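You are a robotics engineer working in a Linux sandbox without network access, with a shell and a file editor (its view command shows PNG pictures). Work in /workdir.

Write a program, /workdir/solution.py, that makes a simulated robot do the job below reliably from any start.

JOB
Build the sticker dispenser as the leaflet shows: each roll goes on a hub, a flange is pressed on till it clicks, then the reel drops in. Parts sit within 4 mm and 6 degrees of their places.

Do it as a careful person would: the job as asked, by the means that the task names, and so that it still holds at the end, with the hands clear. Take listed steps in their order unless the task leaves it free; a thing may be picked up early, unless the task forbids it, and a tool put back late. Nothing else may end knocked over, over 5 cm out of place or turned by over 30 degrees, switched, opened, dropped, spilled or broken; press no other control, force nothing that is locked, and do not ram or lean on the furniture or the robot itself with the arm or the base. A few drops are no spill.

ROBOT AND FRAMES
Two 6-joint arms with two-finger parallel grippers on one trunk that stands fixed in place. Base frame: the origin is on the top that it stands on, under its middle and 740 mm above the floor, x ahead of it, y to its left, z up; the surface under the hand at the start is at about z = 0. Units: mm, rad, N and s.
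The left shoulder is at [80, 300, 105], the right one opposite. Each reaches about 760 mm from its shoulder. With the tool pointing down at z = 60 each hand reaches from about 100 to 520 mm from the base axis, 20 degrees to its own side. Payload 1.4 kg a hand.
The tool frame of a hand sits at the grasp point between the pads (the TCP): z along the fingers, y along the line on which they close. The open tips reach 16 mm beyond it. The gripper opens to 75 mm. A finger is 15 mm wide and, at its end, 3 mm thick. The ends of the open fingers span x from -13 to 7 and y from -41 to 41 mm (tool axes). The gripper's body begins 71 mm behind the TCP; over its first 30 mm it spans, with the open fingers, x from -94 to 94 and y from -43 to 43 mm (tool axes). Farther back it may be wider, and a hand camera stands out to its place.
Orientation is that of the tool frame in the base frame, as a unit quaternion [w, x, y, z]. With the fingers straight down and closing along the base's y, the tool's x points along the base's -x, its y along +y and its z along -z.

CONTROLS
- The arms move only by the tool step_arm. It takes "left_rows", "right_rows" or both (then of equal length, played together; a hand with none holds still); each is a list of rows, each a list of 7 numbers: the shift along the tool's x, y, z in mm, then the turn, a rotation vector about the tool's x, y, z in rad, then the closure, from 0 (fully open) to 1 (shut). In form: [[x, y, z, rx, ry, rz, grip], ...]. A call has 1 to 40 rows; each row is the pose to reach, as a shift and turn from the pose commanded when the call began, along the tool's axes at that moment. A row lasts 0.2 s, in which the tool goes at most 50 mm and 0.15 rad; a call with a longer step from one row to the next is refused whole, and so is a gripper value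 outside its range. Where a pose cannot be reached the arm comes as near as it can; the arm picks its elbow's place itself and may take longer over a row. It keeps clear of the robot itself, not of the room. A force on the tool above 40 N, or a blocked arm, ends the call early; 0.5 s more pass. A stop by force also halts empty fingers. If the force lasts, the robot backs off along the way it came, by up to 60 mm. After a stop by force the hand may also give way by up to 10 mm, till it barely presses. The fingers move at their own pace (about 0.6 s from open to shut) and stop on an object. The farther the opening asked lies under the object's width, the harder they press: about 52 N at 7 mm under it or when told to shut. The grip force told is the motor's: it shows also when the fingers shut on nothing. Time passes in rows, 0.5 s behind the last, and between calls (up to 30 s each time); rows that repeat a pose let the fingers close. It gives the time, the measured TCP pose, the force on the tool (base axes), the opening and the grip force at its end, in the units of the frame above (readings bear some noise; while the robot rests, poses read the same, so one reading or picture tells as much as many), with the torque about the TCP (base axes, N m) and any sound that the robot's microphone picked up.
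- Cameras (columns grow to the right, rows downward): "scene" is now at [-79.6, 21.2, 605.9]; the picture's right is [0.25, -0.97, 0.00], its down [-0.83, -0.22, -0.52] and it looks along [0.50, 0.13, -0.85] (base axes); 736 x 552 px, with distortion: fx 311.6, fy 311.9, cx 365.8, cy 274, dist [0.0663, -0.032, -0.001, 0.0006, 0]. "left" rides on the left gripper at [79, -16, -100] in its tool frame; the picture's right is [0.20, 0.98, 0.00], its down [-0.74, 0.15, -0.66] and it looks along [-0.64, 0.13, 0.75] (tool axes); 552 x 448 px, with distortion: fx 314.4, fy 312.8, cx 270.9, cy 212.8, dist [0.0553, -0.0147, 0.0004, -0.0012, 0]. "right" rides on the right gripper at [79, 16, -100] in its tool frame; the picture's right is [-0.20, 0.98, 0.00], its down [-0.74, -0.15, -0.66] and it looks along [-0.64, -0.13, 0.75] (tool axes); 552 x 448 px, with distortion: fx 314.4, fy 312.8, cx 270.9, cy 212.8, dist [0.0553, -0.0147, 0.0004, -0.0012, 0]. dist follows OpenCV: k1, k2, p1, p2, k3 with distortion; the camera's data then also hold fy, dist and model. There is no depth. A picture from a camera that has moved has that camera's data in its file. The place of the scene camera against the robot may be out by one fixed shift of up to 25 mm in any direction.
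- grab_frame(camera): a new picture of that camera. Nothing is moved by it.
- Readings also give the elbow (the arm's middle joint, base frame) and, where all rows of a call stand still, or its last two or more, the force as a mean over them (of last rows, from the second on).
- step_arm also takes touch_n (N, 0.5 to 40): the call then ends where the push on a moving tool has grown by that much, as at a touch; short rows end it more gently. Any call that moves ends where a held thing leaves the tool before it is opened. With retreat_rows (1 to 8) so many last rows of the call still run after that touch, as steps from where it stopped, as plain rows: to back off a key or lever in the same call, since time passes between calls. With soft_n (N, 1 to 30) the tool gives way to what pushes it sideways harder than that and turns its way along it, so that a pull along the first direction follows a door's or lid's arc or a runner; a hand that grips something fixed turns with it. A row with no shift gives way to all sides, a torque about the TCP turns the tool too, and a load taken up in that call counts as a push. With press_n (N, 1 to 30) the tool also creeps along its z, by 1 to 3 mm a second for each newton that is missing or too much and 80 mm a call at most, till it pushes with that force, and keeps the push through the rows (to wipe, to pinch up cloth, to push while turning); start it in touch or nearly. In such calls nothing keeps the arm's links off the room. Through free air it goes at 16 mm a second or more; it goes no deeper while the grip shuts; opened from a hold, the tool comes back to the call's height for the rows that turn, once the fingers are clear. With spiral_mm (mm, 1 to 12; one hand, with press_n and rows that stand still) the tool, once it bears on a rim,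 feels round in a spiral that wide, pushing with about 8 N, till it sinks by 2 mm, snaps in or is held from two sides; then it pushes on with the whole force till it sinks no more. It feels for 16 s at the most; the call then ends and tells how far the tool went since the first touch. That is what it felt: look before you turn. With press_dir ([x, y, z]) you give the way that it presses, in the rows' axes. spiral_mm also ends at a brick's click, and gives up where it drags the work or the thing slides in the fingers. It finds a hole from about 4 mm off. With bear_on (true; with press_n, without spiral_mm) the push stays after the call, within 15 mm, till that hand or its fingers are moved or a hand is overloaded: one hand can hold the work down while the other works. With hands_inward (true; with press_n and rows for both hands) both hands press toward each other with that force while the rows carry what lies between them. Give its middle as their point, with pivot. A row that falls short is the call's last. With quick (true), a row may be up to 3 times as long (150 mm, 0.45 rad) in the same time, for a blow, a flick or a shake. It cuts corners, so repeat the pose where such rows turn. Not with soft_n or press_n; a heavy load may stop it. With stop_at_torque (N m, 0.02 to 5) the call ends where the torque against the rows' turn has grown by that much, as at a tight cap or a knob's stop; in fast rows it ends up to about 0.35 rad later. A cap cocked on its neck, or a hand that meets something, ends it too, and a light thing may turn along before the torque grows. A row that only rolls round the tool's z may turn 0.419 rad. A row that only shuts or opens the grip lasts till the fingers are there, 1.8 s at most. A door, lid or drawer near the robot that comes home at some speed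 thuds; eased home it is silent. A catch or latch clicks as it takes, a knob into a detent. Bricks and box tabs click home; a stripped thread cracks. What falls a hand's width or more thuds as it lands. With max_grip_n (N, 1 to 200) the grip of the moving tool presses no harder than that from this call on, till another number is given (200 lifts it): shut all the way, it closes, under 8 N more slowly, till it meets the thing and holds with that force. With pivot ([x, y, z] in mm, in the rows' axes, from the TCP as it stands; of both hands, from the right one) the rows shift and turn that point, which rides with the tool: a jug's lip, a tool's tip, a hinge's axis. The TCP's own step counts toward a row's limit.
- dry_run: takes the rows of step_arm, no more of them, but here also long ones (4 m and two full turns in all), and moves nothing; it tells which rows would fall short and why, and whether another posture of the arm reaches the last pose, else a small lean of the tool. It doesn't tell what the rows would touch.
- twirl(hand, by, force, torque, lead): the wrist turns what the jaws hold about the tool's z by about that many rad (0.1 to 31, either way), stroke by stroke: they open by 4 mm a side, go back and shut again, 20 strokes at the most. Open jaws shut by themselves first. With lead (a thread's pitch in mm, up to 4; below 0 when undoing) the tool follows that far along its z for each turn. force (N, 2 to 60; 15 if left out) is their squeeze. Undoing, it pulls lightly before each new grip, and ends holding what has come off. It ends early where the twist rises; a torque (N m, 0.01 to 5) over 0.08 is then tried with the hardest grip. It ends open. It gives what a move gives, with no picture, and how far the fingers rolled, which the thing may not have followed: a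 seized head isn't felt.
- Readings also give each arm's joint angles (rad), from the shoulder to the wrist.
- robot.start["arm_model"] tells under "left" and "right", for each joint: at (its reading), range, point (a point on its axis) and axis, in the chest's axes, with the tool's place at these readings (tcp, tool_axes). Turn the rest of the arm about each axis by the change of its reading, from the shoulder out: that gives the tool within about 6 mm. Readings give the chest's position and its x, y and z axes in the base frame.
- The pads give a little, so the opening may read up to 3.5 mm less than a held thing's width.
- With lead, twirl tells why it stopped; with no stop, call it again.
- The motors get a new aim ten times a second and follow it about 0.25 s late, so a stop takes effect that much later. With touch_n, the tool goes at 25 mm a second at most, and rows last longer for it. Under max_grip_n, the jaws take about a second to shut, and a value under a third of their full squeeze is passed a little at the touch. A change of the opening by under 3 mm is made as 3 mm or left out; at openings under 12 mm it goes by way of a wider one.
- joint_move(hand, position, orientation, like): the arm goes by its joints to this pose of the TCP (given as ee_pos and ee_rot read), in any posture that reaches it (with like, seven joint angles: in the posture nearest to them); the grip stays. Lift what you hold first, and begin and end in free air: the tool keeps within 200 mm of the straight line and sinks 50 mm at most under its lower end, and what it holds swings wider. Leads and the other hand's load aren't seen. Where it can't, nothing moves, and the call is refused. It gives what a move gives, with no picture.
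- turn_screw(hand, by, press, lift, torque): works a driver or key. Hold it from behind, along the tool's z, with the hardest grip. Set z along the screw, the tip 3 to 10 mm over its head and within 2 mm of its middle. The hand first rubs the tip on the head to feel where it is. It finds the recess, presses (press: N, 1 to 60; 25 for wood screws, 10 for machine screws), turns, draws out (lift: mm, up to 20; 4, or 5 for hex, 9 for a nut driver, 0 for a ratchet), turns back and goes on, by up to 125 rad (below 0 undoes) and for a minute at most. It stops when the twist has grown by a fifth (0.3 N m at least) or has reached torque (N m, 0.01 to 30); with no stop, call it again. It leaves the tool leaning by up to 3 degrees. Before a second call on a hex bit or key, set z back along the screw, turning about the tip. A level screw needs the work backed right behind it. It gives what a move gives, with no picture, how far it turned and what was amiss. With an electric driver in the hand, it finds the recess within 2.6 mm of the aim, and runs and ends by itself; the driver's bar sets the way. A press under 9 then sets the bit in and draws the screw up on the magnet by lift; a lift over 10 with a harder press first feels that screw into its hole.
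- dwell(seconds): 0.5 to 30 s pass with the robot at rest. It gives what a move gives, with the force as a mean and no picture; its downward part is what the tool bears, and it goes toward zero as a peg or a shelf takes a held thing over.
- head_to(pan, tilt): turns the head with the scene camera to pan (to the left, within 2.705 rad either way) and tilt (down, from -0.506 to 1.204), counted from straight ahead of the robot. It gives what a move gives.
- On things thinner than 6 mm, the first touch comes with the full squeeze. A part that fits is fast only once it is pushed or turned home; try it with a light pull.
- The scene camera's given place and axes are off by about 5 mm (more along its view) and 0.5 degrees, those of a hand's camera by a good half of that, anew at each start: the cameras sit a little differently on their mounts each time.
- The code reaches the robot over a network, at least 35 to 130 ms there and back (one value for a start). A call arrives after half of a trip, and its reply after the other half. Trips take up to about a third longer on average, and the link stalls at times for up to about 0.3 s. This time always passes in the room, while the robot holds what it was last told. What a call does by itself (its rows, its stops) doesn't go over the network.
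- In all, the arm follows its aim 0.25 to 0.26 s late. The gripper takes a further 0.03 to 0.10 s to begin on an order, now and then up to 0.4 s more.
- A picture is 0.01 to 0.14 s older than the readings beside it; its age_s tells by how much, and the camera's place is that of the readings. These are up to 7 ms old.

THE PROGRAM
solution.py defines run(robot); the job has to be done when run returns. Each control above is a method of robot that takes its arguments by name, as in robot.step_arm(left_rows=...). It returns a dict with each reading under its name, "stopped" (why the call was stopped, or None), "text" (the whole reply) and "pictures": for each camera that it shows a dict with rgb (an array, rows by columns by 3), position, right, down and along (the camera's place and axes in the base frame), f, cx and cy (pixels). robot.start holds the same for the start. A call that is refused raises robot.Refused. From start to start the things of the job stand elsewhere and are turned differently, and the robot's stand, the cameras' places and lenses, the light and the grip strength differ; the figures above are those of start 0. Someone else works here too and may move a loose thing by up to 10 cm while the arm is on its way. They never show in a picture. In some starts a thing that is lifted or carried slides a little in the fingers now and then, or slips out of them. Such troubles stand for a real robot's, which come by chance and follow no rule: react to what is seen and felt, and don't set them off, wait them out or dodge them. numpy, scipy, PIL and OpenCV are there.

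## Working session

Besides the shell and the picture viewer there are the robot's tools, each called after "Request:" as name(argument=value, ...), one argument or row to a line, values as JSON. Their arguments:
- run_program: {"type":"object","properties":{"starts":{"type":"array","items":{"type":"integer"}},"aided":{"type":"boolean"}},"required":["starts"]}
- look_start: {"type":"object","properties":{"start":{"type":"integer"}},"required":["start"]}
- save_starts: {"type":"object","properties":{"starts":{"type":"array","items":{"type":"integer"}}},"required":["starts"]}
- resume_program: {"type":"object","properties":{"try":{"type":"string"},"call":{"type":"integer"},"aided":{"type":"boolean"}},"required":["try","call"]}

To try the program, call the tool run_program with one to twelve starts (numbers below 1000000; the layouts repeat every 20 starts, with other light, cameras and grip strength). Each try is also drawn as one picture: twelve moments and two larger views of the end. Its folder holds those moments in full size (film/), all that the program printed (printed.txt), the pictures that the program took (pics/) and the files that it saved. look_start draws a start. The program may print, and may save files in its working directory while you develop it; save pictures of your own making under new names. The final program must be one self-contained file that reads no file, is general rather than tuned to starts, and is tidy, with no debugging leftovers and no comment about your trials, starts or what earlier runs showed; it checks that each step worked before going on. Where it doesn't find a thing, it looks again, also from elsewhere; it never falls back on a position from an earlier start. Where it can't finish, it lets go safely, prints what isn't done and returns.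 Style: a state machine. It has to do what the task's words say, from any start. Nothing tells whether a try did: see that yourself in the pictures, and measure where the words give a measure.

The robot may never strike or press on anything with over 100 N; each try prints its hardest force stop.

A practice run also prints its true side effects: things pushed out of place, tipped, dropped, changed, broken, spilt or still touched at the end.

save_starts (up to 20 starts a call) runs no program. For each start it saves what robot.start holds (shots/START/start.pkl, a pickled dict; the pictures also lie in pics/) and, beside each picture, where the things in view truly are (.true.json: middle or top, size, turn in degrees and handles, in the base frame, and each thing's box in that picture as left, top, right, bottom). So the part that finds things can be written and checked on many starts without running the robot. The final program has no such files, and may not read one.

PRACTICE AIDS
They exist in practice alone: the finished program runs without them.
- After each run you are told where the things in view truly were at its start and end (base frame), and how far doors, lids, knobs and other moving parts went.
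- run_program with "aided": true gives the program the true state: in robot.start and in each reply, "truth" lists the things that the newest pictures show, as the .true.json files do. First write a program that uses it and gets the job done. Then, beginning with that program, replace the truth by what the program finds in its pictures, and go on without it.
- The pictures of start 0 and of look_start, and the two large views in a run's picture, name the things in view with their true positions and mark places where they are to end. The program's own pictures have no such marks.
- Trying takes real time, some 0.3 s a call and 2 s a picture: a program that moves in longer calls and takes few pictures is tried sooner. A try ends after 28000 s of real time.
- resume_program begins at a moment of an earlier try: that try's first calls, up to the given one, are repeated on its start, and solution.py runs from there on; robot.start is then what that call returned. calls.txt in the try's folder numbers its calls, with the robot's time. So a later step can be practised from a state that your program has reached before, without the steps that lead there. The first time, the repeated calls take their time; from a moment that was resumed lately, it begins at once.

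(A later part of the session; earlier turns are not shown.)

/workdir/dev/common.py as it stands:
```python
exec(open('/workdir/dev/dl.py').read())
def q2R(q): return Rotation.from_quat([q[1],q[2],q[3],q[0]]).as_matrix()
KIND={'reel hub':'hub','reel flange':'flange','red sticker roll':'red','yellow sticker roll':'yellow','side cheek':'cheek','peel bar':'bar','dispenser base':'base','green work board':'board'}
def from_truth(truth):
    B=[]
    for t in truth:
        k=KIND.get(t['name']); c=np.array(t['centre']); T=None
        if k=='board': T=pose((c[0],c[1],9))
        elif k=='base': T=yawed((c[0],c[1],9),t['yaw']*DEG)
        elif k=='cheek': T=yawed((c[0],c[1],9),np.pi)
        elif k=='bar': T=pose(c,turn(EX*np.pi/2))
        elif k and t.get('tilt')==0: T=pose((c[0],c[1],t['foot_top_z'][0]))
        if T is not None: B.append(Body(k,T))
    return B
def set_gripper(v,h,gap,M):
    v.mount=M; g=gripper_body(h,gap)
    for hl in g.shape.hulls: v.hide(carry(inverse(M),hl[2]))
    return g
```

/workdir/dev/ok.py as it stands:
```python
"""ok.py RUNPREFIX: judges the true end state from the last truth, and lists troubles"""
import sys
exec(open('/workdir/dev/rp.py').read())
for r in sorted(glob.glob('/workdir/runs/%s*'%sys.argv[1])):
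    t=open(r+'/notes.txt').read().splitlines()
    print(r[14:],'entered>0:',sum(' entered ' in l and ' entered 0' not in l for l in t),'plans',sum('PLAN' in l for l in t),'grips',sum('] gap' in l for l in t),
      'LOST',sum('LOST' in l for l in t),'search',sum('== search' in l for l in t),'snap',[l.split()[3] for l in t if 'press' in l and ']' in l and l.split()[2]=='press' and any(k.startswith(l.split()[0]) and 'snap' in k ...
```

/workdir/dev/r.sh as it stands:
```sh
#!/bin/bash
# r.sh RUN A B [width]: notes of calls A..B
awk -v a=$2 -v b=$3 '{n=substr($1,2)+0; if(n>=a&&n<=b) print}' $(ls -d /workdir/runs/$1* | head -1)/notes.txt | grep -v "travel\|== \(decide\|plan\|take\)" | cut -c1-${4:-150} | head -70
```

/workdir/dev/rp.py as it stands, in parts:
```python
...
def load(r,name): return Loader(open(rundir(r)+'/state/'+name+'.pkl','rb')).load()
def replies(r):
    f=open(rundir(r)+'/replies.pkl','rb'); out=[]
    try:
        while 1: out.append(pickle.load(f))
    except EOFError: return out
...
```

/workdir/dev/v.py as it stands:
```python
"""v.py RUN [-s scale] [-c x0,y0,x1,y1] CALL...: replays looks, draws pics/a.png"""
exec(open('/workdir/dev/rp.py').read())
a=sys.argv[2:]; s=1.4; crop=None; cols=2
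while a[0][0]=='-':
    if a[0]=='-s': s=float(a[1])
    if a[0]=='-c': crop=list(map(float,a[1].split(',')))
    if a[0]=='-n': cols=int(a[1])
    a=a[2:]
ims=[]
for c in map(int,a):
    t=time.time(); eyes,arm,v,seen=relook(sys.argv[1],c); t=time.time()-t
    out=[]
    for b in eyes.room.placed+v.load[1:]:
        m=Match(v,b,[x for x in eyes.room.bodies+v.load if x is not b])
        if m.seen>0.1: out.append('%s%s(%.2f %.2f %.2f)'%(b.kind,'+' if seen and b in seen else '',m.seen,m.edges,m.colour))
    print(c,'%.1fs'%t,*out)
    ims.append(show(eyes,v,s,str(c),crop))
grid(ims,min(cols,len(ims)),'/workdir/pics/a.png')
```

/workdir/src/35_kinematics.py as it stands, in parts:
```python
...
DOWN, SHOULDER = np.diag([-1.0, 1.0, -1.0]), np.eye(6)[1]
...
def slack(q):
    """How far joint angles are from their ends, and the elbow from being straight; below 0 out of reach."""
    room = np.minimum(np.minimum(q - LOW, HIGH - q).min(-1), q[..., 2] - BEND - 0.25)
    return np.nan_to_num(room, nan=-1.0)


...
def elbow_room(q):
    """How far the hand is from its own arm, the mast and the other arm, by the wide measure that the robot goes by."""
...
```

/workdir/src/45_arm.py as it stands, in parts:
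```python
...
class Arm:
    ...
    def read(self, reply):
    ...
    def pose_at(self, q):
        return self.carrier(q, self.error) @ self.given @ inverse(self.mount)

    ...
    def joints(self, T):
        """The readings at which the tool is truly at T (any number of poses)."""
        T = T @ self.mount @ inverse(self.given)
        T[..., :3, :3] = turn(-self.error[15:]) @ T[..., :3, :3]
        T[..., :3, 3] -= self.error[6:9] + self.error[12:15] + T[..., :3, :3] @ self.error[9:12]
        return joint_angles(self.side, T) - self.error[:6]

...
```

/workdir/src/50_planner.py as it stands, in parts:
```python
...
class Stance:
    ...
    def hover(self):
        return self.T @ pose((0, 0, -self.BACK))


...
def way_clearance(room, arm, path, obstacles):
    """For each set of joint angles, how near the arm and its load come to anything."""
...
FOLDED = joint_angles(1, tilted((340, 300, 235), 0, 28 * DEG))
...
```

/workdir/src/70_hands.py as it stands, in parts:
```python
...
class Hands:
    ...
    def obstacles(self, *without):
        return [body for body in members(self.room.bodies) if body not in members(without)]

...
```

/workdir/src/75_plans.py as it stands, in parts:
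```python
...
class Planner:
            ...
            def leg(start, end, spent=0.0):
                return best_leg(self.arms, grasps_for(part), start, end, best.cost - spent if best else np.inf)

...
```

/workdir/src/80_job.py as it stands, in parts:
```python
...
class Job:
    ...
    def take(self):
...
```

```bash
cd /workdir && cat src/80_job.py; dev/r.sh 040_start112 64 78 200
```

```text
# ---------------------------------------------------------------- the job

class Job:
    """The state machine. Each state does one thing and returns the name of the next.

    survey -> decide -> plan -> take -> bring -> insert (-> press) -> release -> verify -> decide ... -> check -> finish.
    decide picks the leaflet's first step that is not done. Trouble in any state leads to recover.
    """

    PATIENCE = 80

    def __init__(self, robot):
        self.robot, self.room = robot, Room()
        self.arms = [Arm(robot, name) for name in SIDE]
        self.eyes = Eyes(robot, self.room, self.arms)
        self.hands = Hands(self.room, self.eyes, self.arms)
        self.planner = Planner(self.room, self.hands, self.arms)
        self.state, self.step, self.effort = 'survey', 'the base', Counter()
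        self.parts, self.seats, self.current, self.workplace = [], [], None, (None, None)
        self.doubtful, self.checked = [], False

    def run(self):
        while self.state != 'done':
            checkpoint(self)  #D
            self.effort[self.step] += 1
            overdue = self.effort[self.step] - self.PATIENCE
            if overdue > 0 and not any(arm.load for arm in self.arms):
                self.state = 'finish'
            elif overdue > 20:
                self.state = 'lower'
            try:
                self.state = getattr(self, self.state)()
            except (Trouble, self.robot.Refused) as trouble:
                print('Trouble with %s: %s.' % (self.step, trouble))
                note('TROUBLE', trouble)  #D
                self.effort[self.step] += 3
                self.state = 'done' if self.state == 'finish' and overdue > 0 or overdue > 40 else 'recover'
        print('Not done: %s and the steps after it.' % self.step if self.step else 'The dispenser is built.')

    @property
    def base(self):
        return next(iter(self.room.parts('base')), None)

    def fitted(self, kind):
        return [body for body in members(self.room.parts('base')) if body.kind == kind]

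    # -------- looking

    def survey(self):
        """Raises and parks the arms, finds the parts and lets each hand learn its errors."""
        self.eyes.overview(self.robot.start['pictures']['scene'])
        for arm in self.arms:
            arm.drive([arm.q - SHOULDER * 0.33], 20)
        for arm in self.arms:
            self.hands.park(arm)
        self.eyes.overview()
        self.look_around(lambda: not self.room.board)
        if not self.room.board:
            return 'finish'
        for arm, block in zip(self.arms, block_seats(self.room.board)[::-1]):
            for point in (block.T[:3, 3], self.base.T[:3, 3] if self.base else self.room.board.centre):
                self.hands.look_at(point + 20 * EZ, [arm])
        return 'search' if self.room.missing else 'decide'

    def look_around(self, needed):
        """Turns the head both ways for as long as is needed, and back."""
        pan, tilt = self.robot.start['head pan, tilt']
        for aside in (0.55, -0.55, 0) if needed() else ():
            if needed() or not aside:
                self.robot.head_to(pan=pan + aside, tilt=tilt)
                self.eyes.overview()

    def search(self):
        """Looks for missing parts: with the head turned both ways, then with the hands all round.

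        A hub that is nowhere to be seen with its roll on has lost it.
        """
        for arm in self.arms:
            self.hands.park(arm)
        self.look_around(lambda: self.room.missing)
        spots = [(body.centre, self.arms) for body in self.room.missing if body.cov is not None]
        spots += [(foot_of(arm.side) * [1, 1, 0] + turn(EZ * arm.side * heading * DEG) @ (reach, 0, 20), [arm])
                  for reach, headings in ((210, (80, 35)), (380, (60, 25, -10, -45)), (210, (-15, -70)))
                  for arm in self.arms for heading in headings]
        for point, arms in spots:
            if self.room.missing:
                self.hands.look_at(point, arms)
        for hub in [body for body in self.room.missing if body.riders]:
            while hub.riders:
                self.room.shed(hub)
        return 'decide'

    # -------- deciding

    def adopt(self):
        """Counts the parts that a hand's camera has seen on their seats as fitted; a flange has to click instead."""
        for part in list(self.room.placed):
            for seat in seats_for(self.room, part):
                if part.inspected and part.kind != 'flange' and seat.holds(part):
                    self.room.attach(part, seat.holder)
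                    break

    def decide(self):
        """Sets the parts and the seats of the first step that is not done."""
        self.adopt()
        self.eyes.overview()
        base, room = self.base, self.room
        if not base:
            return self.aim_at('the base', [], [])
        if len(self.fitted('cheek')) < 2:
            free = [seat for seat in cheek_seats(base) if not any(seat.holds(cheek, 15, 30) for cheek in base.riders)]
            return self.aim_at('cheek %d' % (3 - len(free)), room.parts('cheek'), free)
        for colour in ('yellow', 'red'):
            if not self.fitted(colour):
                return self.decide_reel(colour)
        if not self.fitted('bar'):
            return self.aim_at('the bar', room.parts('bar'), [bar_seat(base), bar_seat(base).let_go_higher(8)])
        return 'check'

    def decide_reel(self, colour):
        room, blocks = self.room, block_seats(self.room.board)
        hub = next((hub for hub in room.parts('hub') if hub.riders and hub.riders[0].kind == colour), None)
        if hub and len(hub.riders) == 2:
            return self.aim_at('the %s reel' % colour, [hub], [reel_seat(self.base, colour)])
        if not hub:
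            if self.workplace[0] not in room.placed or self.workplace[0].riders:
                self.workplace = self.planner.workplace(self.base, colour)
            hub, blocks = self.workplace[0], [self.workplace[1]]
        if not hub or not any(block.holds(hub) for block in blocks):
            return self.aim_at('the hub for the %s roll' % colour, [hub] * bool(hub), blocks)
        if not hub.riders:
            return self.aim_at('the %s roll' % colour, room.parts(colour), [roll_seat(hub)])
        return self.aim_at('the flange on the %s roll' % colour, room.parts('flange'), [flange_seat(hub)])

    def aim_at(self, step, parts, seats):
        self.step, self.parts, self.seats = step, parts, seats
        if not parts:
            self.effort[step] += 30
        return 'plan' if parts else 'search'

    def plan(self):
        """Finds the next leg. Its part and its seat are looked at closely before it is begun."""
        self.current = self.planner.next_leg(self.parts, self.seats)
        involved = [self.current.part] if self.current else self.parts
        involved += [seat.holder for seat in self.seats if seat.holder is not self.room.board]
        unsure = [body for body in involved if not body.inspected]
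        if unsure:
            self.hands.inspect(unsure[0], self.arms if not self.current or unsure[0] is not self.current.part
                               or unsure[0] in self.hands.in_vain else [self.current.arm])
            return 'decide'
        if not self.current:
            self.workplace = (None, None)
            for body in self.room.placed:
                body.inspected = False
            self.effort[self.step] += 10
            raise Trouble('no way is found')
        p = self.current  #D
        note('PLAN', self.step, '|', p.part.kind, p.part.centre, p.arm.name, 'lean', p.leg.grasp.lean, 'cost', p.cost, 'to', p.seat.T[:3, 3], p.seat.holder.kind)  #D
        return 'take'

    # -------- doing

    def take(self):
        plan = self.current
        rise = self.hands.source(plan.part).rise
        if not self.hands.approach(plan.leg, plan.part):
            return 'decide'
        self.hands.grip(plan.arm, plan.part)
        self.hands.lift(plan.arm, rise)
        return 'bring'

    def bring(self):
        """Carries the load to its seat or, if that cannot be done as things are now, to a rest."""
        plan, holder = self.current, self.current.seat.holder
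        if not self.room.is_sure_of(holder):
            self.eyes.overview()
            if holder in self.room.placed:
                self.hands.inspect(holder, [plan.arm])
        stance = self.hands.stance(plan.arm, plan.seat)
        if not self.room.is_sure_of(holder) or stance.T is None:
            return 'set_aside'
        return 'insert' if self.hands.bring(plan.arm, plan.seat, stance) else 'bring'

    def set_aside(self):
        """Makes a free place the goal of the load: one on which it stays put or, failing that, any."""
        plan = self.current
        for attitude in (None, DOWN @ plan.part.T[:3, :3]):
            stances = [(self.hands.stance(plan.arm, rest).cost, rest) for rest in rests(self.room, plan.part, attitude)]
            cost, rest = min(stances, key=lambda entry: entry[0], default=(np.inf, None))
            if cost < np.inf:
                plan.seat = rest
                return 'bring'
        return 'lower'

    def lower(self):
        """The last resort with a load: however it is held, it is set down over a free place or where it is."""
        arm = self.current.arm
        if self.current.troubles < 8:
            self.hands.move_over_free_place(arm)
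        arm.lower_load()
        self.hands.let_go(arm)
        return 'decide'

    def insert(self):
        plan = self.current
        if not self.hands.insert(plan.arm, plan.seat):
            plan.arm.mishaps[plan.leg.grasp] += 2
            return 'set_aside'
        in_the_air = self.hands.height(plan.arm, plan.seat) > 1.5
        return 'press' if (plan.seat.depth or in_the_air) and not plan.seat.fall else 'release'

    def press(self):
        self.hands.press(self.current.arm, self.current.seat)
        return 'release'

    def release(self):
        """Lets go of the load. A flange that has clicked is from then on one with its hub."""
        plan, holder = self.current, self.current.seat.holder
        self.hands.let_go(plan.arm)
        plan.part.move(plan.seat.nearest(plan.part, plan.part.T))
        if holder is not self.room.board:
            holder.cov = holder.cov + holder.leeway(0.7, 0.4)
        if plan.seat.catch and plan.arm.clicked:
            self.room.attach(plan.part, holder)
        self.eyes.look(plan.arm)
        if plan.seat.depth and not plan.seat.holds(plan.part):
            plan.part.inspected = False
        self.doubtful = [plan.part]
        return 'verify'

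    def verify(self):
        """Looks at parts till it is clear whether they are on their seats. One that seems just off is looked at again."""
        for part in self.doubtful:
            for arms in ([self.current.arm] if self.current else self.arms, self.arms):
                if any(seat.holds(part, 15, 20) and not seat.holds(part) for seat in seats_for(self.room, part)):
                    part.inspected = False
                if part in self.room.placed and not part.inspected:
                    self.hands.inspect(part, arms)
            note('left', part.kind, part.inspected, part.snug, *[np.array(s.offset(part)) for s in seats_for(self.room, part)], truth(self.room, part))  #D
        return 'decide'

    def recover(self):
        """Gets the hands clear after trouble, forgets a load that has gone, and looks afresh."""
        reply, plan = self.robot.dwell(seconds=3), self.current
        for arm in self.arms:
            arm.read(reply)
        if plan:
            plan.troubles += 1
            plan.arm.mishaps[plan.leg.grasp] += 0.7
        if plan and plan.arm.load:
            arm = plan.arm
            if 'pop' in arm.heard and len(arm.load.riders) == 2:
                self.room.shed(arm.load)
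            if arm.gap < 1.2:
                self.room.missing.append(arm.forget_load())
            elif plan.troubles > 5 or abs(arm.gap - arm.grasp.width) > 6:
                return 'lower'
            else:
                self.hands.back_off(arm)
                return 'bring' if plan.troubles < 3 else 'set_aside'
        for arm in self.arms:
            self.hands.get_clear(arm)
            self.hands.park(arm)
        self.eyes.overview()
        return 'search' if self.room.missing else 'decide'

    # -------- ending

    def check(self):
        """Doubts the reels and the bar once more, so that each has to be seen on its seat again."""
        if self.checked:
            self.step = None
            return 'finish'
        self.checked, self.doubtful = True, [part for part in self.base.riders if part.kind != 'cheek']
        for part in self.doubtful:
            self.room.detach(part, self.base)
        return 'verify'

    def finish(self):
        """Takes the hands away."""
        for arm in self.arms:
            self.hands.get_clear(arm)
            self.hands.park(arm)
        return 'done'


def run(robot):
    Job(robot).run()
[64 114s] == release (131/193)
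[67 118s]   look 23 l [ 0.2 -0.  -0.6] [ 0.2 -0.   0. ] bhc
[67 118s] == verify (136/199)
[67 118s] left cheek True True [174.6   0.4] [0.7 0.4] 
[68 118s]   overview 24
[68 118s] workplaces [41.2 38.5 40.3 76.2]
[71 134s]   look 25 r [-1.2 -2.8 -0.9] [-0.3  0.3 -0. ] bBh hub*[ 2.5 -1.2 -5. ]
[72 134s]   overview 26
[72 134s] PLAN the hub for the yellow roll | hub [ 196.7 -122.7   26.9] left lean 60 cost 15.23 to [ 293.6 -118.7   11. ] board
[73 142s] TROUBLE there is no free way for the left arm
[73 142s] == recover (151/237)
[75 147s]   overview 27
[76 147s]   overview 28
[76 147s] PLAN the hub for the yellow roll | hub [ 196.7 -122.7   26.9] left lean 60 cost 15.93 to [ 293.6 -118.7   11. ] board
[76 147s] TROUBLE there is no free way for the left arm
[76 147s] == recover (156/251)
[78 154s]   overview 29
```

```bash
cd /workdir && cat src/70_hands.py src/35_kinematics.py; cat dev/rp.py | head -40
```

```text
# ---------------------------------------------------------------- taking and leaving parts

GENTLE, FIRM = 25, 200
PADS = 7 * EZ
# Where a part is aimed, in turn: mm along and across the camera's line of sight from its seat's middle.
AIMS = [(-0.4, 0), (-1.7, 0), (0.9, 0), (-0.4, 1.3), (-0.4, -1.3), (-3, 0), (2.2, 0), (-0.4, 0)]


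class Hands:
    """The moves by which an arm takes a part and leaves it elsewhere."""

    def __init__(self, room, eyes, arms):
        self.room, self.eyes, self.arms = room, eyes, arms
        self.in_vain = defaultdict(list)

    def obstacles(self, *without):
        return [body for body in members(self.room.bodies) if body not in members(without)]

    def source(self, part, T=None):
        """The station at which a part is taken; it is lifted till it is free of what is around it."""
        twin, others = part.twin(T), self.obstacles(part)
        points = surface([twin])
        free = (rise for rise in (24, 32, 44, 60, 76) if distance(others, points + EZ * rise, 10).min() > 7)
        return Station(self.room, part, twin.T, next(free, 32), others, taking=True)

    def target(self, part, seat):
        """The station at which a part is left on a seat."""
        T, rise = shifted(seat.T, EZ * seat.fall), seat.depth + 12 - seat.fall
        way = np.vstack([surface([part.twin(T)]) + EZ * up for up in np.linspace(0, rise, 4)])
        blocked = distance(self.obstacles(part, seat.holder, self.room.board), way, 3).min() < 1
        return Station(self.room, part, T, rise, self.obstacles(part), taking=False, blocked=blocked)

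    def moved(self, arm, stopped):
        """Raises Trouble if the last move lost the load or was stopped."""
        if arm.load and arm.gap < arm.width - 4:
            raise Trouble('the %s has slipped in the fingers' % arm.load.kind)
        if stopped:
            raise Trouble('the %s arm was stopped: %s' % (arm.name, stopped))

    def travel(self, arm, q):
        """Moves an arm through free air, with the other one out of the way."""
        for other in self.arms:
            if other is not arm and q is not PARKED:
                self.park(other)
        corners = route(self.room, arm, arm.q, q, self.obstacles() + self.room.posts)
        if corners is None:
            raise Trouble('there is no free way for the %s arm' % arm.name)
        note('travel', arm.name, len(corners))  #D
        self.moved(arm, corners and arm.drive(corners, 28 if arm.load else 40))
        if not arm.anchored:
            arm.anchor()
        if np.linalg.norm(arm.miss(arm.pose_at(q), PADS)[:3]) > 30:
            raise Trouble('the %s arm is held back' % arm.name)

    def park(self, arm):
        if abs(arm.q - PARKED).max() > 0.1:
            self.travel(arm, PARKED)

    def get_clear(self, arm):
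        """Opens an empty hand that is among the parts and draws it back."""
        if arm.T[2, 3] < 130:
            arm.set_gap(min(max(arm.gap + 9, (1 - arm.closure) * OPEN), OPEN), max_grip_n=FIRM)
            arm.glide(arm.T @ pose((0, 0, -25)), 6)

    def back_off(self, arm):
        """Raises a laden hand that is among the parts, and looks how the load sits in it."""
        arm.width = arm.gap
        if arm.load.twin(arm.T @ arm.load.T).lowest() < 110:
            arm.glide(shifted(arm.T, EZ * 25), 5)
        self.eyes.look(arm)

    def look_at(self, marks, arms, own=(), used=()):
        """Looks at some points from above with the hand that sees them best. Returns the camera's place."""
        views = [(*viewpoint(self.room, arm, np.atleast_2d(marks), own, used), arm) for arm in arms]
        q, _, arm = min(views, key=lambda entry: entry[1])
        if q is not None:
            arm.closure = arm.closure if arm.load else 0.0
            self.travel(arm, q)
            self.eyes.look(arm)
        return (arm.T @ arm.mount)[:3, 3]

    def inspect(self, part, arms):
        """Looks at a part, from elsewhere than the times when that did not settle where it is.

        A part that no look bears out counts as missing.
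        """
        marks = carry(part.T, part.shape.points[::len(part.shape.points) // 25])
        used = self.in_vain[part] + [(arm.T @ arm.mount)[:3, 3] for arm in arms]
        self.in_vain[part].append(self.look_at(marks, arms, [part], used))
        if part.inspected or len(self.in_vain[part]) > 3:
            del self.in_vain[part]
            if not part.inspected and part in self.room.placed:
                self.room.lose(part)

    # -------- taking

    def approach(self, leg, part):
        """Brings the open fingers round a part. Returns False if it is not as the leg was planned for."""
        arm, planned = leg.arm, part.T
        relative = inverse(planned) @ leg.take.T
        arm.closure = 1 - leg.take.opening / OPEN
        self.travel(arm, arm.joints(leg.take.hover))
        for back in (Stance.BACK, 22, 22):
            seen = part in self.eyes.look(arm)
            change = twist_to(planned, part.T, part.centre)
            if not seen or np.linalg.norm(change[:3]) > 5 or np.linalg.norm(change[3:]) > 8 * DEG:
                part.inspected = seen
                return False
            goal = part.T @ relative
            miss = arm.miss(goal @ pose((0, 0, -back)), EZ * TIP)
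            note('take miss', back, miss[:3], miss[3:] / DEG)  #D
            if np.linalg.norm(miss[:3] @ goal[:3, :2]) < 2.5:
                break
            self.moved(arm, arm.glide(goal @ pose((0, 0, -22))))
        self.moved(arm, arm.glide(goal @ pose((0, 0, -5)), 7) or arm.glide(goal, 2))
        arm.settle(goal, PADS, within=1.3, tries=3)
        note('at grasp', arm.miss(goal, PADS)[:3])  #D
        arm.grasp = leg.grasp.as_held(inverse(relative))
        return True

    def grip(self, arm, part):
        """Shuts the fingers and hands the part over from the room's model to the arm."""
        arm.set_gap(0, max_grip_n=GENTLE if arm.grasp.width > 50 else FIRM)
        note('gap', arm.gap, arm.grasp.width, arm.reply[arm.name + '_grip_force'])  #D
        if not -5 < arm.gap - arm.grasp.width < 3:
            part.inspected = False
            if arm.gap < 1.2:
                self.room.lose(part)
            raise Trouble('the %s was not gripped' % part.kind)
        slide = twist_to(arm.grasp.T, inverse(arm.T) @ part.T, PADS) * [1, 0, 1, 0, 1, 0]
        part.move(nudged(arm.grasp.T, slide, PADS))
        for body in part.group:
            body.held, body.level, body.snug, body.cov = True, False, False, spread(0.6, 0.7)
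        part.cov = spread((1.2, 0.4, 1.2), (0.8, 3, 0.8))
        self.room.placed.remove(part)
        arm.load, arm.width, arm.heard = part, arm.gap, set()

    def lift(self, arm, rise):
        self.moved(arm, arm.glide(shifted(arm.T, EZ * rise), 6))
        return self.eyes.look(arm)

    # -------- leaving

    def goal(self, arm, seat, up):
        """The tool's pose at which the load is so far above its seat."""
        T = seat.nearest(arm.load, arm.T @ arm.load.T)
        return shifted(T, seat.holder.axis * up) @ inverse(arm.load.T)

    def height(self, arm, seat):
        """How far the load's tip is above its seat."""
        return -arm.miss(self.goal(arm, seat, 0), carry(arm.load.T, seat.tip))[:3] @ seat.holder.axis

    def stance(self, arm, seat):
        """The stance in which the load, as it is held now, is left on a seat."""
        return self.target(arm.load, seat).stance(arm, arm.grasp.as_held(arm.load.T))

    def bring(self, arm, seat, stance):
        """Carries the load to above its seat. Returns False if things there are not as planned for."""
        over = arm.joints(shifted(stance.T, EZ * (seat.depth + 12 - seat.fall)))
        self.travel(arm, over - SHOULDER * 0.08)
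        self.eyes.look(arm)
        if not self.room.is_sure_of(seat.holder):
            return False
        T = seat.nearest(arm.load, stance.T @ arm.load.T)
        change = twist_to(stance.T, shifted(T, EZ * seat.fall) @ inverse(arm.load.T), stance.T[:3, 3])
        note('bring', change[:3], change[3:] / DEG)  #D
        if np.linalg.norm(change[:3]) > 6 or np.linalg.norm(change[3:]) > 8 * DEG:
            return False
        self.moved(arm, arm.glide(shifted(T, EZ * (seat.depth + 7)) @ inverse(arm.load.T), 10))
        self.eyes.look(arm)
        return True

    def align(self, arm, seat, aside):
        """Holds the load just above the mouth of its seat, correcting by pictures till it is in line."""
        for _ in range(4):
            tip, goal = carry(arm.load.T, seat.tip), shifted(self.goal(arm, seat, seat.depth + 3), aside)
            arm.settle(goal, tip, within=seat.play + 0.6, tries=3)
            before = arm.miss(goal, tip)  #D
            self.moved(arm, None)
            self.eyes.look(arm)
            if not self.room.is_sure_of(seat.holder):
                raise Trouble('the %s is no longer where it was' % seat.holder.kind)
            miss = arm.miss(shifted(self.goal(arm, seat, seat.depth + 3), aside), tip)
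            note('align', before[:3], '->', miss[:3], miss[3:] / DEG)  #D
            if np.linalg.norm(miss * [1, 1, 0.3, 20, 20, 20]) < seat.play + 0.8:
                break

    def insert(self, arm, seat):
        """Lowers the load into its seat. Returns whether it went in.

        Where it catches on the mouth, it is lifted and aimed anew: against the drift of the last
        descent or, if that ended where it was meant to, at the next spot around the seat's middle.
        """
        sight = unit((arm.T @ arm.mount)[:3, 2] * [1, 1, 0])
        spots = [along * sight + across * np.cross(EZ, sight) for along, across in AIMS]
        inside, drift = max(seat.depth - 6, seat.fall), np.zeros(3)
        for attempt in range(len(spots)):
            self.align(arm, seat, spots[0] - drift)
            self.moved(arm, arm.glide(shifted(self.goal(arm, seat, inside), spots[0] - drift), 1.5))
            self.eyes.look(arm)
            off = -arm.miss(shifted(self.goal(arm, seat, 0), spots[0]), carry(arm.load.T, seat.tip))[:3] * [1, 1, 0]
            note('entered', attempt, self.height(arm, seat), 'of', seat.depth, arm.force, 'spot', spots[0], 'off', off)  #D
            if self.height(arm, seat) < inside + 3 or not seat.depth:
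                break
            self.moved(arm, arm.glide(self.goal(arm, seat, seat.depth + 4), 5))
            drift = np.clip(drift + 0.5 * off, -2, 2)
            if np.linalg.norm(off) < 0.9:
                spots.pop(0)
        else:
            return False
        if inside > seat.fall:
            self.moved(arm, arm.glide(self.goal(arm, seat, seat.fall - 0.5), 4))
            note('seated', self.height(arm, seat), arm.force)  #D
        return True

    def move_over_free_place(self, arm):
        """Takes a load that may hang anyhow to above the nearest free place that is in reach."""
        arm.width, here = arm.gap, arm.T[:3, 3]
        for spot in sorted(free_spots(self.room, arm.load), key=lambda spot: np.linalg.norm(spot - here)):
            above, below = (arm.joints(pose((*spot[:2], z), arm.T[:3, :3])) for z in (max(here[2], 150), 70))
            if awkwardness(above) + awkwardness(below) < np.inf:
                self.moved(arm, arm.glide(shifted(arm.T, EZ * max(150 - here[2], 0)), 6))
                return self.travel(arm, above)

    def press(self, arm, seat):
        """Pushes the load home, harder and harder, till it clicks or, in a seat with no catch, is down."""
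        point = carry(arm.load.T, seat.tip)
        for force in (9, 16, 21, 25, 28, 31, 34, 37, 40) if seat.catch else (7, 13) if seat.depth else (3,):
            goal = self.goal(arm, seat, self.height(arm, seat))
            arm.lean_against(goal, 0.5)
            stopped = arm.push(goal, point, -force * seat.holder.axis)
            miss = arm.miss(goal, point)  #D
            note('press', force, stopped, self.height(arm, seat), arm.force, miss[:3], miss[3:] / DEG)  #D
            if stopped or (arm.clicked if seat.catch else self.height(arm, seat) < 0.5):
                break
        arm.sag = np.zeros(6)
        arm.glide(self.goal(arm, seat, 0 if seat.catch else -1), 5)

    def let_go(self, arm):
        """Opens the fingers and draws them back. The load goes back into the room's model."""
        self.room.placed.append(arm.forget_load())
        arm.set_gap(min(arm.grasp.width + 9, OPEN), max_grip_n=FIRM)
        self.moved(arm, arm.glide(arm.T @ pose((0, 0, -Stance.BACK)), 7))
# ---------------------------------------------------------------- the arms' geometry

LOW = np.array([-2.583, -1.536, 0.035, -1.536, 0.035, -2.059])
HIGH = np.array([3.019, 2.059, 3.054, 1.536, 3.107, 2.059])
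UPPER, FORE, BEND, WRIST, HAND, CRANK = 264.0, 252.24, 0.2402, 73.9, 166.4, 44.0
HAND_BALLS = np.array([(-24, 3, -47, 66), (-51, -4, -86, 67), (86, -22, -116, 9)], float)
MAST, OTHER_ARM = np.array([(0, 0, 0), (-200, 0, 600)], float), np.array([(60, -300, 0), (54, -274, 365)], float)
DOWN, SHOULDER = np.diag([-1.0, 1.0, -1.0]), np.eye(6)[1]


def foot_of(side):
    return np.array([60, 300 * side, 105.0])


def skeleton(side, q):
    """Shoulder, elbow and the wrist's two joints at these joint angles, and the tool's pose."""
    heading = turn(-EZ * side * q[0])
    pitches = np.array([q[1], q[1] + q[2] - BEND, q[1] + q[2] + q[3]])
    links = np.c_[np.sin(pitches), np.zeros(3), np.cos(pitches)] * [[UPPER], [FORE], [WRIST]]
    points = foot_of(side) + np.cumsum(np.vstack([20 * EX, links]), 0) @ heading.T
    R = heading @ turn(EY * pitches[2]) @ turn(-EX * side * (q[4] - np.pi / 2)) @ turn(-EZ * side * q[5])
    return points, pose(points[3] + R @ [CRANK, 0, HAND], R)


def joint_angles(side, T):
    """The joint angles for tool poses (any number of them); NaN where the arm is too short."""
    R = T[..., :3, :3]
    x, y, z = np.moveaxis(T[..., :3, 3] - R @ [CRANK, 0, HAND] - foot_of(side), -1, 0)
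    heading = np.arctan2(y, x)
    c, s = np.cos(heading)[..., None], np.sin(heading)[..., None]
    out, across = c * R[..., 0, :] + s * R[..., 1, :], c * R[..., 1, :] - s * R[..., 0, :]
    pitch = (np.arctan2(out[..., 2], R[..., 2, 2]) + 1) % (2 * np.pi) - 1
    u, v = np.hypot(x, y) - 20 - WRIST * np.sin(pitch), z - WRIST * np.cos(pitch)
    cosine = (u * u + v * v - UPPER ** 2 - FORE ** 2) / (2 * UPPER * FORE)
    elbow = np.arccos(np.where(abs(cosine) <= 1, cosine, np.nan))
    lean = np.arctan2(u, v) - np.arctan2(FORE * np.sin(elbow), UPPER + FORE * np.cos(elbow))
    return np.stack([-side * heading, lean, elbow + BEND, pitch - lean - elbow - BEND,
                     np.pi / 2 + side * np.arcsin(np.clip(across[..., 2], -1, 1)),
                     -side * np.arctan2(across[..., 0], across[..., 1])], -1)


def slack(q):
    """How far joint angles are from their ends, and the elbow from being straight; below 0 out of reach."""
    room = np.minimum(np.minimum(q - LOW, HIGH - q).min(-1), q[..., 2] - BEND - 0.25)
    return np.nan_to_num(room, nan=-1.0)


def from_segment(points, a, b):
    along = np.clip(((points - a) * (b - a)).sum(-1) / ((b - a) ** 2).sum(-1), 0, 1)
    return np.linalg.norm(points - a - along[..., None] * (b - a), axis=-1)


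def elbow_room(q):
    """How far the hand is from its own arm, the mast and the other arm, by the wide measure that the robot goes by."""
    flat = np.nan_to_num(q).reshape(-1, 6)
    pitches = np.cumsum(flat[:, 1:4], 1) - [0, BEND, 0]
    links = np.stack([np.sin(pitches), 0 * pitches, np.cos(pitches)], 2) * [[UPPER], [FORE], [WRIST]]
    R = Rotation.from_euler('YXZ', np.c_[pitches[:, 2], np.pi / 2 - flat[:, 4], -flat[:, 5]]).as_matrix()
    balls = np.moveaxis(R @ (HAND_BALLS[:, :3] + [CRANK, 0, HAND]).T, 2, 0) + links.sum(1) + 20 * EX
    c, s = np.cos(flat[:, 0]), np.sin(flat[:, 0])
    mast, other = ([np.stack([c * x - s * y, s * x + c * y, z + 0 * c], 1) for x, y, z in ends - foot_of(1)]
                   for ends in (MAST, OTHER_ARM))
    room = np.min([from_segment(balls, 20 * EX, 20 * EX + links[:, 0]) - 52, from_segment(balls, 0 * EZ, -105 * EZ) - 68,
                   from_segment(balls, *mast) - 64, from_segment(balls, *other) - 56], axis=0)
    return (room - HAND_BALLS[:, 3:]).min(0).reshape(q.shape[:-1])


def tilted(p, heading, tilt):
    """A tool pose with the fingers down, then tipped forward by tilt, then turned to a heading."""
    return pose(p, turn(EZ * heading) @ turn(-EY * tilt) @ DOWN)


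def arm_balls(side, q):
    """Centres and radii of a chain of balls that covers an arm."""
    points, T = skeleton(side, q)
    chain = np.vstack([foot_of(side) * [1, 1, 0.2], points, carry(T, [(-44, 0, -90), (-10, 0, -20)])])
    return chain, np.array([52, 50, 58, 44, 44, 68, 58])
"""offline replay helpers"""
exec(open('/workdir/dev/common.py').read())
RESUME=None
_src=open('/workdir/dev/debug.py').read()
exec(_src[:_src.index('def checkpoint')])
def note(*a): print(*[round(float(x),2) if isinstance(x,(float,np.floating)) else x for x in a])
def checkpoint(j): pass
def rundir(r): return r if '/' in str(r) else sorted(glob.glob('/workdir/runs/%s*'%r))[0]
def picfiles(r):
    fs=sorted((f for f in glob.glob(rundir(r)+'/pics/*.png') if not os.path.basename(f).startswith('000')),key=lambda f:int(os.path.basename(f).split('_')[0]))
    return fs[-sum(x[0]=='grab_frame' for x in replies(r)):]
class Off:
    Refused=RuntimeError
    def __init__(s): s.pic=None
    def grab_frame(s,camera): return {'pictures':{camera:s.pic}}
DBG['robot']=Off()
def load(r,name): return Loader(open(rundir(r)+'/state/'+name+'.pkl','rb')).load()
def replies(r):
    f=open(rundir(r)+'/replies.pkl','rb'); out=[]
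    try:
        while 1: out.append(pickle.load(f))
    except EOFError: return out
VIEWS=[]
_init=View.__init__
def _spy(self,p): _init(self,p); VIEWS[:]=[self]
View.__init__=_spy
def relook(r,call,run=True):
    name=('look%04d' if os.path.exists(rundir(r)+'/state/look%04d.pkl'%call) else 'over%04d')%call
    eyes,arm,k=load(r,name); DBG['robot'].pic=loadpic(picfiles(r)[k-1])
    if not run: return eyes,arm
    seen=eyes.look(arm) if arm else eyes.overview()
    return eyes,arm,VIEWS[0],seen
def show(eyes,view,s=1.5,txt=None,crop=None):
    b=[x for x in eyes.room.bodies if x.kind!='leaflet']+view.load
    im=draw(view,Outline(view,b),s=s,extra=None)
    if crop: h,w=im.shape[:2]; im=im[int(crop[1]*h):int(crop[3]*h),int(crop[0]*w):int(crop[2]*w)].copy()
    if txt: cv2.putText(im,txt,(5,18),0,0.55,(0,255,255),2)
    return im
```

```bash
cd /workdir && cat > dev/w1.py <<'E'
exec(open('/workdir/dev/rp.py').read())
np.set_printoptions(precision=2,suppress=True,linewidth=160)
j=load('040_start112','job_take0072')
p=j.current; arm=p.arm
q=arm.joints(p.leg.take.hover)
print(arm.q,q,p.leg.take.hover[:3], slack(q), elbow_room(q))
obs=j.hands.obstacles()+j.room.posts
print('ends',way_clearance(j.room,arm,[arm.q,q],obs))
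for a in (0,.12,.25,.42,.65):
    g=q-SHOULDER*a; print(a,slack(g),elbow_room(g),way_clearance(j.room,arm,[g],obs),arm.pose_at(g)[:3,3])
g=np.r_[q[0],FOLDED[1:4],q[4:]]; print('folded',elbow_room(g),elbow_room(np.linspace(g,q,8)), FOLDED)
for a in (0,.25,.65):
  print(elbow_room(np.linspace(arm.q,q-SHOULDER*a,12)))
E
python3 dev/w1.py
```

```text
[-1.35 -0.16  1.55  1.27  1.57 -0.  ] [1.57 0.37 1.83 0.75 2.47 1.47] [[  -0.62    0.04    0.78  155.56]
 [  -0.14    0.98   -0.16 -116.33]
 [  -0.77   -0.21   -0.6    49.89]] 0.589350879746954 30.035164154998597
ends [30.    8.23]
0 0.589350879746954 30.035164154998597 [8.23] [ 155.56 -116.33   49.89]
0.12 0.589350879746954 38.80328552817625 [-2.76] [ 155.63 -120.35   96.13]
0.25 0.589350879746954 44.389645105554266 [-9.43] [ 155.6  -118.42  146.36]
0.42 0.589350879746954 46.94882720315441 [-26.74] [ 155.4  -106.13  210.91]
0.65 0.589350879746954 47.812204102440745 [-14.22] [154.85 -72.51 293.11]
folded 35.34347816544316 [35.34 31.42 30.87 32.09 33.6  34.25 33.23 30.04] [-0.   -0.17  1.56  1.26  1.57 -0.  ]
[100.33 112.23 127.3  144.88 164.36 185.17 202.72 206.33 207.69 141.47  76.67  30.04]
[100.33 112.23 127.3  144.88 164.36 185.17 202.72 206.33 207.69 159.17  97.36  44.39]
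[100.33 112.23 127.3  144.88 164.36 185.17 202.72 206.33 207.69 170.75 111.06  47.81]
```

```bash
cd /workdir && python3 dev/ok.py 040 | cut -c1-330; for r in 101 106; do echo == $r; grep -n -B7 -A8 TROUBLE runs/040_start$r/notes.txt | grep -v "== \(decide\|plan\)" | cut -d- -f2- | cut -c1-170; done
```

```text
040_start101 entered>0: 0 plans 13 grips 11 LOST 1 search 1 snap ['28', '34'] ['135  there is no free way for the right arm'] []
040_start102 entered>0: 3 plans 14 grips 14 LOST 0 search 1 snap ['21', '25'] ['59  the hub has slipped in the fingers'] []
040_start103 entered>0: 0 plans 12 grips 12 LOST 0 search 1 snap ['25', '21'] ['34  the cheek has slipped in the fingers'] []
040_start104 entered>0: 3 plans 11 grips 9 LOST 0 search 0 snap ['21', '28'] [] []
040_start105 entered>0: 8 plans 23 grips 18 LOST 0 search 0 snap ['34', '21'] ['291  the hub was not gripped', '308  the hub was not gripped', '349  the hub has slipped in the fingers'] []
040_start106 entered>0: 5 plans 12 grips 12 LOST 0 search 0 snap ['25', '25'] ['60  the right hand does not get to its plac', '68  the right hand does not get to its plac'] []
040_start107 entered>0: 0 plans 10 grips 10 LOST 0 search 1 snap ['21', '31'] [] []
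040_start108 entered>0: 1 plans 18 grips 14 LOST 0 search 0 snap ['21', '31'] [] []
040_start109 entered>0: 0 plans 10 grips 10 LOST 0 search 0 snap ['25', '25'] [] []
040_start110 entered>0: 0 plans 11 grips 11 LOST 0 search 0 snap ['21', '21'] [] []
040_start111 entered>0: 0 plans 10 grips 10 LOST 0 search 0 snap ['21', '31'] [] []
040_start112 entered>0: 0 plans 14 grips 2 LOST 0 search 0 snap [] ['73  there is no free way for the left arm', '76  there is no free way for the left arm', '79  there is no free way for the left arm', '82  there is no free way for the left arm', '85  there is no free way for the left arm', '88  there is no free way for the lef
== 101
[132 221s] travel right 2
[134 226s]   look 48 r [-0.8  0.  -0.1] [-0.2  0.2 -0. ] f
[135 226s]   overview 49
[135 226s] PLAN the flange on the yellow roll | flange [  78.4 -134.5    5.9] right lean -12 cost 8.06 to [325.2 -65.4  77. ] hub
[135 226s] == take (245/380)
156:[135 226s] TROUBLE there is no free way for the right arm
[135 226s] == recover (245/381)
[136 233s] travel right 1
[138 239s]   overview 50
[139 239s]   overview 51
[139 239s] PLAN the flange on the yellow roll | flange [  78.4 -134.5    5.9] right lean -18 cost 8.51 to [325.2 -65.4  77. ] hub
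[139 239s] == take (253/394)
== 106
[55 98s]   look 18 r [ 0.4 -0.5 -0.2] [-0.1 -0.2 -0.2] ch cheek[ 1.9 -0.1 -1. ]
[55 98s] == bring (103/162)
[55 98s] travel right 2
[57 101s]   look 19 r [0.4 0.1 1.2] [-0.  -0.4 -0. ] ch cheek[-1.8  0.2  3.6]
[57 101s] bring [0.2 0.  4. ] [ 0.2  0.9 -0.1]
[59 103s]   look 20 r [0.4 0.1 0.9] [ 0.2 -0.2 -0.3] ch cheek[-0.9  0.  -0.3]
[59 103s] == insert (114/174)
66:[60 106s] TROUBLE the right hand does not get to its place
[60 106s] == recover (121/181)
[63 114s]   look 21 r [1.2 0.2 0.2] [-0.1 -0.4  0. ] chf cheek[-1.8 -0.1 -0.4]
[63 114s] == bring (137/201)
[63 114s] travel right 1
[65 116s]   look 22 r [-0.5  1.2  0.5] [-0.   0.1  0. ] chf
[65 116s] bring [-0. -0.  0.] [ 0.1  0.  -0. ]
[67 118s]   look 23 r [ 0.8 -0.6  1.2] [ 0.1 -0.3 -0.3] chf cheek[-1.2 -0.  -0.4]
[67 118s] == insert (146/212)
75:[68 121s] TROUBLE the right hand does not get to its place
[68 121s] == recover (154/220)
[71 129s]   look 24 r [ 0.6  0.4 -0.6] [-0.3 -0.3 -0.1] chf cheek[-1.7  0.  -0.7]
[71 129s] == bring (171/239)
[71 129s] == set_aside (171/239)
[71 129s] == bring (171/239)
[71 129s] travel right 3
[73 134s]   look 25 r [-2.8 -0.2  0.7] [-0.   0.1 -0. ] cB bar[-0.4 -0.7 -0.4]
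[73 134s] bring [-0.1  0.1  0.2] [-0.2 -0.1 -0. ]
```

```bash
cd /workdir && cat dev/q1.py; sed -n '58,62p;66,70p' runs/040_start106/calls.txt | cut -c1-260; python3 - <<'E'
exec(open('/workdir/dev/rp.py').read())
R=replies('040_start106')
for i in (58,59,60,66,67): 
    print(i+1,R[i][0], str(R[i][-1].get('text',''))[:330].replace('\n',' | '))
E
```

```text
"""q1.py RUN A B: readings and commands"""
import sys
exec(open('/workdir/dev/rp.py').read())
R=replies(sys.argv[1])
for i in range(int(sys.argv[2])-1,int(sys.argv[3])):
    n,kw,r=R[i]
    if n=='step_arm':
        h=[k for k in kw if k.endswith('rows')][0][:-5]; rows=np.array(kw[h+'_rows'])
        print(i+1,h[0],len(rows),'last',rows[-1,:3].round(1),(rows[-1,3:6]/DEG).round(1),'pos',np.array(r[h+'_ee_pos']),'F',np.array(r[h+'_force']),'q',(np.array(r[h+'_joint angles'])[[0,1,3,4,5,6]]).round(2).tolist(),r['stopped'] or '')
    else: print(i+1,n)
58 103.3 s step_arm
59 103.4 s grab_frame
60 106.4 s step_arm
61 109.9 s dwell
62 113.9 s step_arm
66 118.2 s step_arm
67 118.2 s grab_frame
68 121.4 s step_arm
69 124.9 s dwell
70 129.3 s step_arm
59 grab_frame taken
60 step_arm t: 106.4 | left_ee_pos: [120.0, 570.5, 234.5] | left_ee_rot: [0.187, -0.606, 0.759, 0.149] | left_force: [0.6, 0.4, 0.3] | left_wrist_torque: [0.01, -0.05, -0.03] | left_finger_gap: 19.5 | left_grip_force: 0.0 | left_joint angles: [-1.353, -0.175, 0.0, 1.566, 1.267, 1.567, -0.005] | left_elbow: [53.9, 275.0, 365.0] | right_ee_pos: [421.1, -258.9,
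61 dwell t: 109.9 | left_ee_pos: [120.0, 570.5, 234.5] | left_ee_rot: [0.187, -0.606, 0.759, 0.149] | left_force: [-0.2, 0.5, 0.3] | left_mean force: [0.23, 0.56, 0.57] | left_wrist_torque: [0.03, 0.02, 0.02] | left_finger_gap: 19.5 | left_grip_force: 0.2 | left_joint angles: [-1.354, -0.175, 0.0, 1.566, 1.267, 1.567, -0.005] | left_elbow: [53.9, 275.0, 3
67 grab_frame taken
68 step_arm t: 121.4 | left_ee_pos: [120.0, 570.4, 234.5] | left_ee_rot: [0.187, -0.606, 0.759, 0.149] | left_force: [0.7, 1.1, 0.3] | left_wrist_torque: [-0.02, -0.01, 0.0] | left_finger_gap: 19.5 | left_grip_force: 0.1 | left_joint angles: [-1.353, -0.175, 0.0, 1.566, 1.267, 1.567, -0.005] | left_elbow: [53.9, 275.0, 365.0] | right_ee_pos: [423.2, -262.3, 
```

```bash
cd /workdir && python3 dev/q1.py 040_start106 56 70; python3 - <<'E'
exec(open('/workdir/dev/rp.py').read())
R=replies('040_start106')
for i in (59,67): 
    print(i+1,R[i][0], str(R[i][-1].get('text',''))[330:].replace('\n',' | '))
E
dev/r.sh 040_start106 40 110 | grep "PLAN\|entered\|left\|gap"; python3 dev/v.py 040_start106 -s 1 -n 3 59 63 67
```

```text
56 r 6 last [-76.7 -25.3 -38. ] [-4.4  1.8 -1.9] pos [ 416.4 -261.   116.1] F [-3.   0.7  3.8] q [-0.21, 0.34, 1.61, 1.25, 1.12, 1.45] 
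57 grab_frame
58 r 8 last [-11.    1.2  22.3] [5.  0.1 2.4] pos [ 420.5 -259.7  116.1] F [-4.4  0.2 12.1] q [-0.22, 0.4, 1.54, 1.32, 1.09, 1.44] 
59 grab_frame
60 r 10 last [-3.   0.1  6.5] [ 0.4  3.4 -0.2] pos [ 421.1 -258.9  115.9] F [-3.6 -1.8 14.6] q [-0.24, 0.42, 1.56, 1.31, 1.01, 1.42] 
61 dwell
62 r 17 last [ 39.  -4. -59.] [-3.9  3.8 -0.8] pos [ 422.  -258.8  140.2] F [-2.3  0.9 -4.1] q [-0.24, 0.42, 1.47, 1.41, 1.0, 1.41] 
63 grab_frame
64 r 2 last [-23.2  -1.2  25.2] [ 0.7  1.2 -1.4] pos [ 418.6 -262.9  117.4] F [ 3.  -1.5  4.8] q [-0.26, 0.42, 1.56, 1.32, 0.99, 1.36] 
65 grab_frame
66 r 8 last [-18.7   2.1  25.9] [3.7 0.7 2.4] pos [ 421.7 -261.5  117.1] F [-4.1 -1.8 13.8] q [-0.27, 0.46, 1.54, 1.35, 0.93, 1.36] 
67 grab_frame
68 r 11 last [-2.5  0.9  3.6] [ 0.6  3.8 -0. ] pos [ 423.2 -262.3  117.7] F [-4.8 -1.7 15.1] q [-0.3, 0.49, 1.55, 1.35, 0.85, 1.32] 
69 dwell
70 r 19 last [ 48.1  -5.2 -53.3] [-3.7  4.9 -0.4] pos [ 424.7 -261.5  143.2] F [-1.1  1.1 -0.4] q [-0.3, 0.48, 1.47, 1.45, 0.84, 1.33] 
60 step_arm  115.9] | right_ee_rot: [-0.213, 0.72, 0.633, 0.191] | right_force: [-3.6, -1.8, 14.6] | right_wrist_torque: [-0.7, -0.07, -0.02] | right_finger_gap: 9.5 | right_grip_force: 54.0 | right_joint angles: [-0.239, 0.421, 0.0, 1.559, 1.312, 1.009, 1.417] | right_elbow: [184.0, -330.0, 346.1] | right joints allow a turn about the tool's z of: [0.524, -3.665] | chest position: [0.1, 0.1, 105.0] | chest axes: [[1.0, 0.0, 0.0002], [0.0, 1.0, -0.0001], [-0.0002, 0.0001, 1.0]] | head pan, tilt: [0.04, 0.976]
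68 step_arm 117.7] | right_ee_rot: [-0.276, 0.703, 0.607, 0.248] | right_force: [-4.8, -1.7, 15.1] | right_wrist_torque: [-0.81, 0.09, -0.05] | right_finger_gap: 9.8 | right_grip_force: 53.7 | right_joint angles: [-0.297, 0.49, 0.0, 1.553, 1.354, 0.846, 1.323] | right_elbow: [198.1, -342.1, 338.0] | right joints allow a turn about the tool's z of: [0.698, -3.491] | chest position: [0.1, 0.1, 105.0] | chest axes: [[1.0, 0.0, 0.0002], [0.0, 1.0, -0.0002], [-0.0002, 0.0002, 1.0]] | head pan, tilt: [0.04, 0.976]
[40 74s] entered 0 6.75 of 14.0 [ 1.7 -0.6  0.8] spot [-0.4 -0.1  0. ] off [0.4 0.1 0. ]
[46 82s] left cheek True True [0.4 0.9] [173.7   0.9] 
[47 82s] PLAN cheek 2 | cheek [ 450.4 -182.6   48.5] right lean 24 cost 14.05 to [ 419.9 -267.3    9. ] board
[53 96s] gap 9.5 10 54.3
[79 139s] entered 0 1.25 of 0.0 [1.2 0.3 0.6] spot [0.4 0.2 0. ] off [ 0.6 -0.   0. ]
[82 142s] left cheek True False [272.9  44.9] [220.2  44.9] 
[83 142s] PLAN cheek 2 | cheek [165.7 -56.9  42. ] left lean -24 cost 8.66 to [385.2 -69.6  15.1] base
[91 162s] gap 9.5 10 54.0
[103 176s] entered 0 8.11 of 14.0 [ 3.8 -6.1  1.9] spot [-0.4 -0.1  0. ] off [ 0.3 -0.1  0. ]
59 0.6s hub+(1.00 0.68 0.89) flange(0.34 0.55 0.98) cheek+(0.86 0.66 0.97)
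63 1.0s hub+(1.00 0.67 0.91) flange+(0.86 0.64 0.99) cheek+(0.89 0.67 0.98)
67 0.4s hub+(1.00 0.66 0.93) flange+(0.68 0.61 0.99) cheek+(0.89 0.67 0.98)
```

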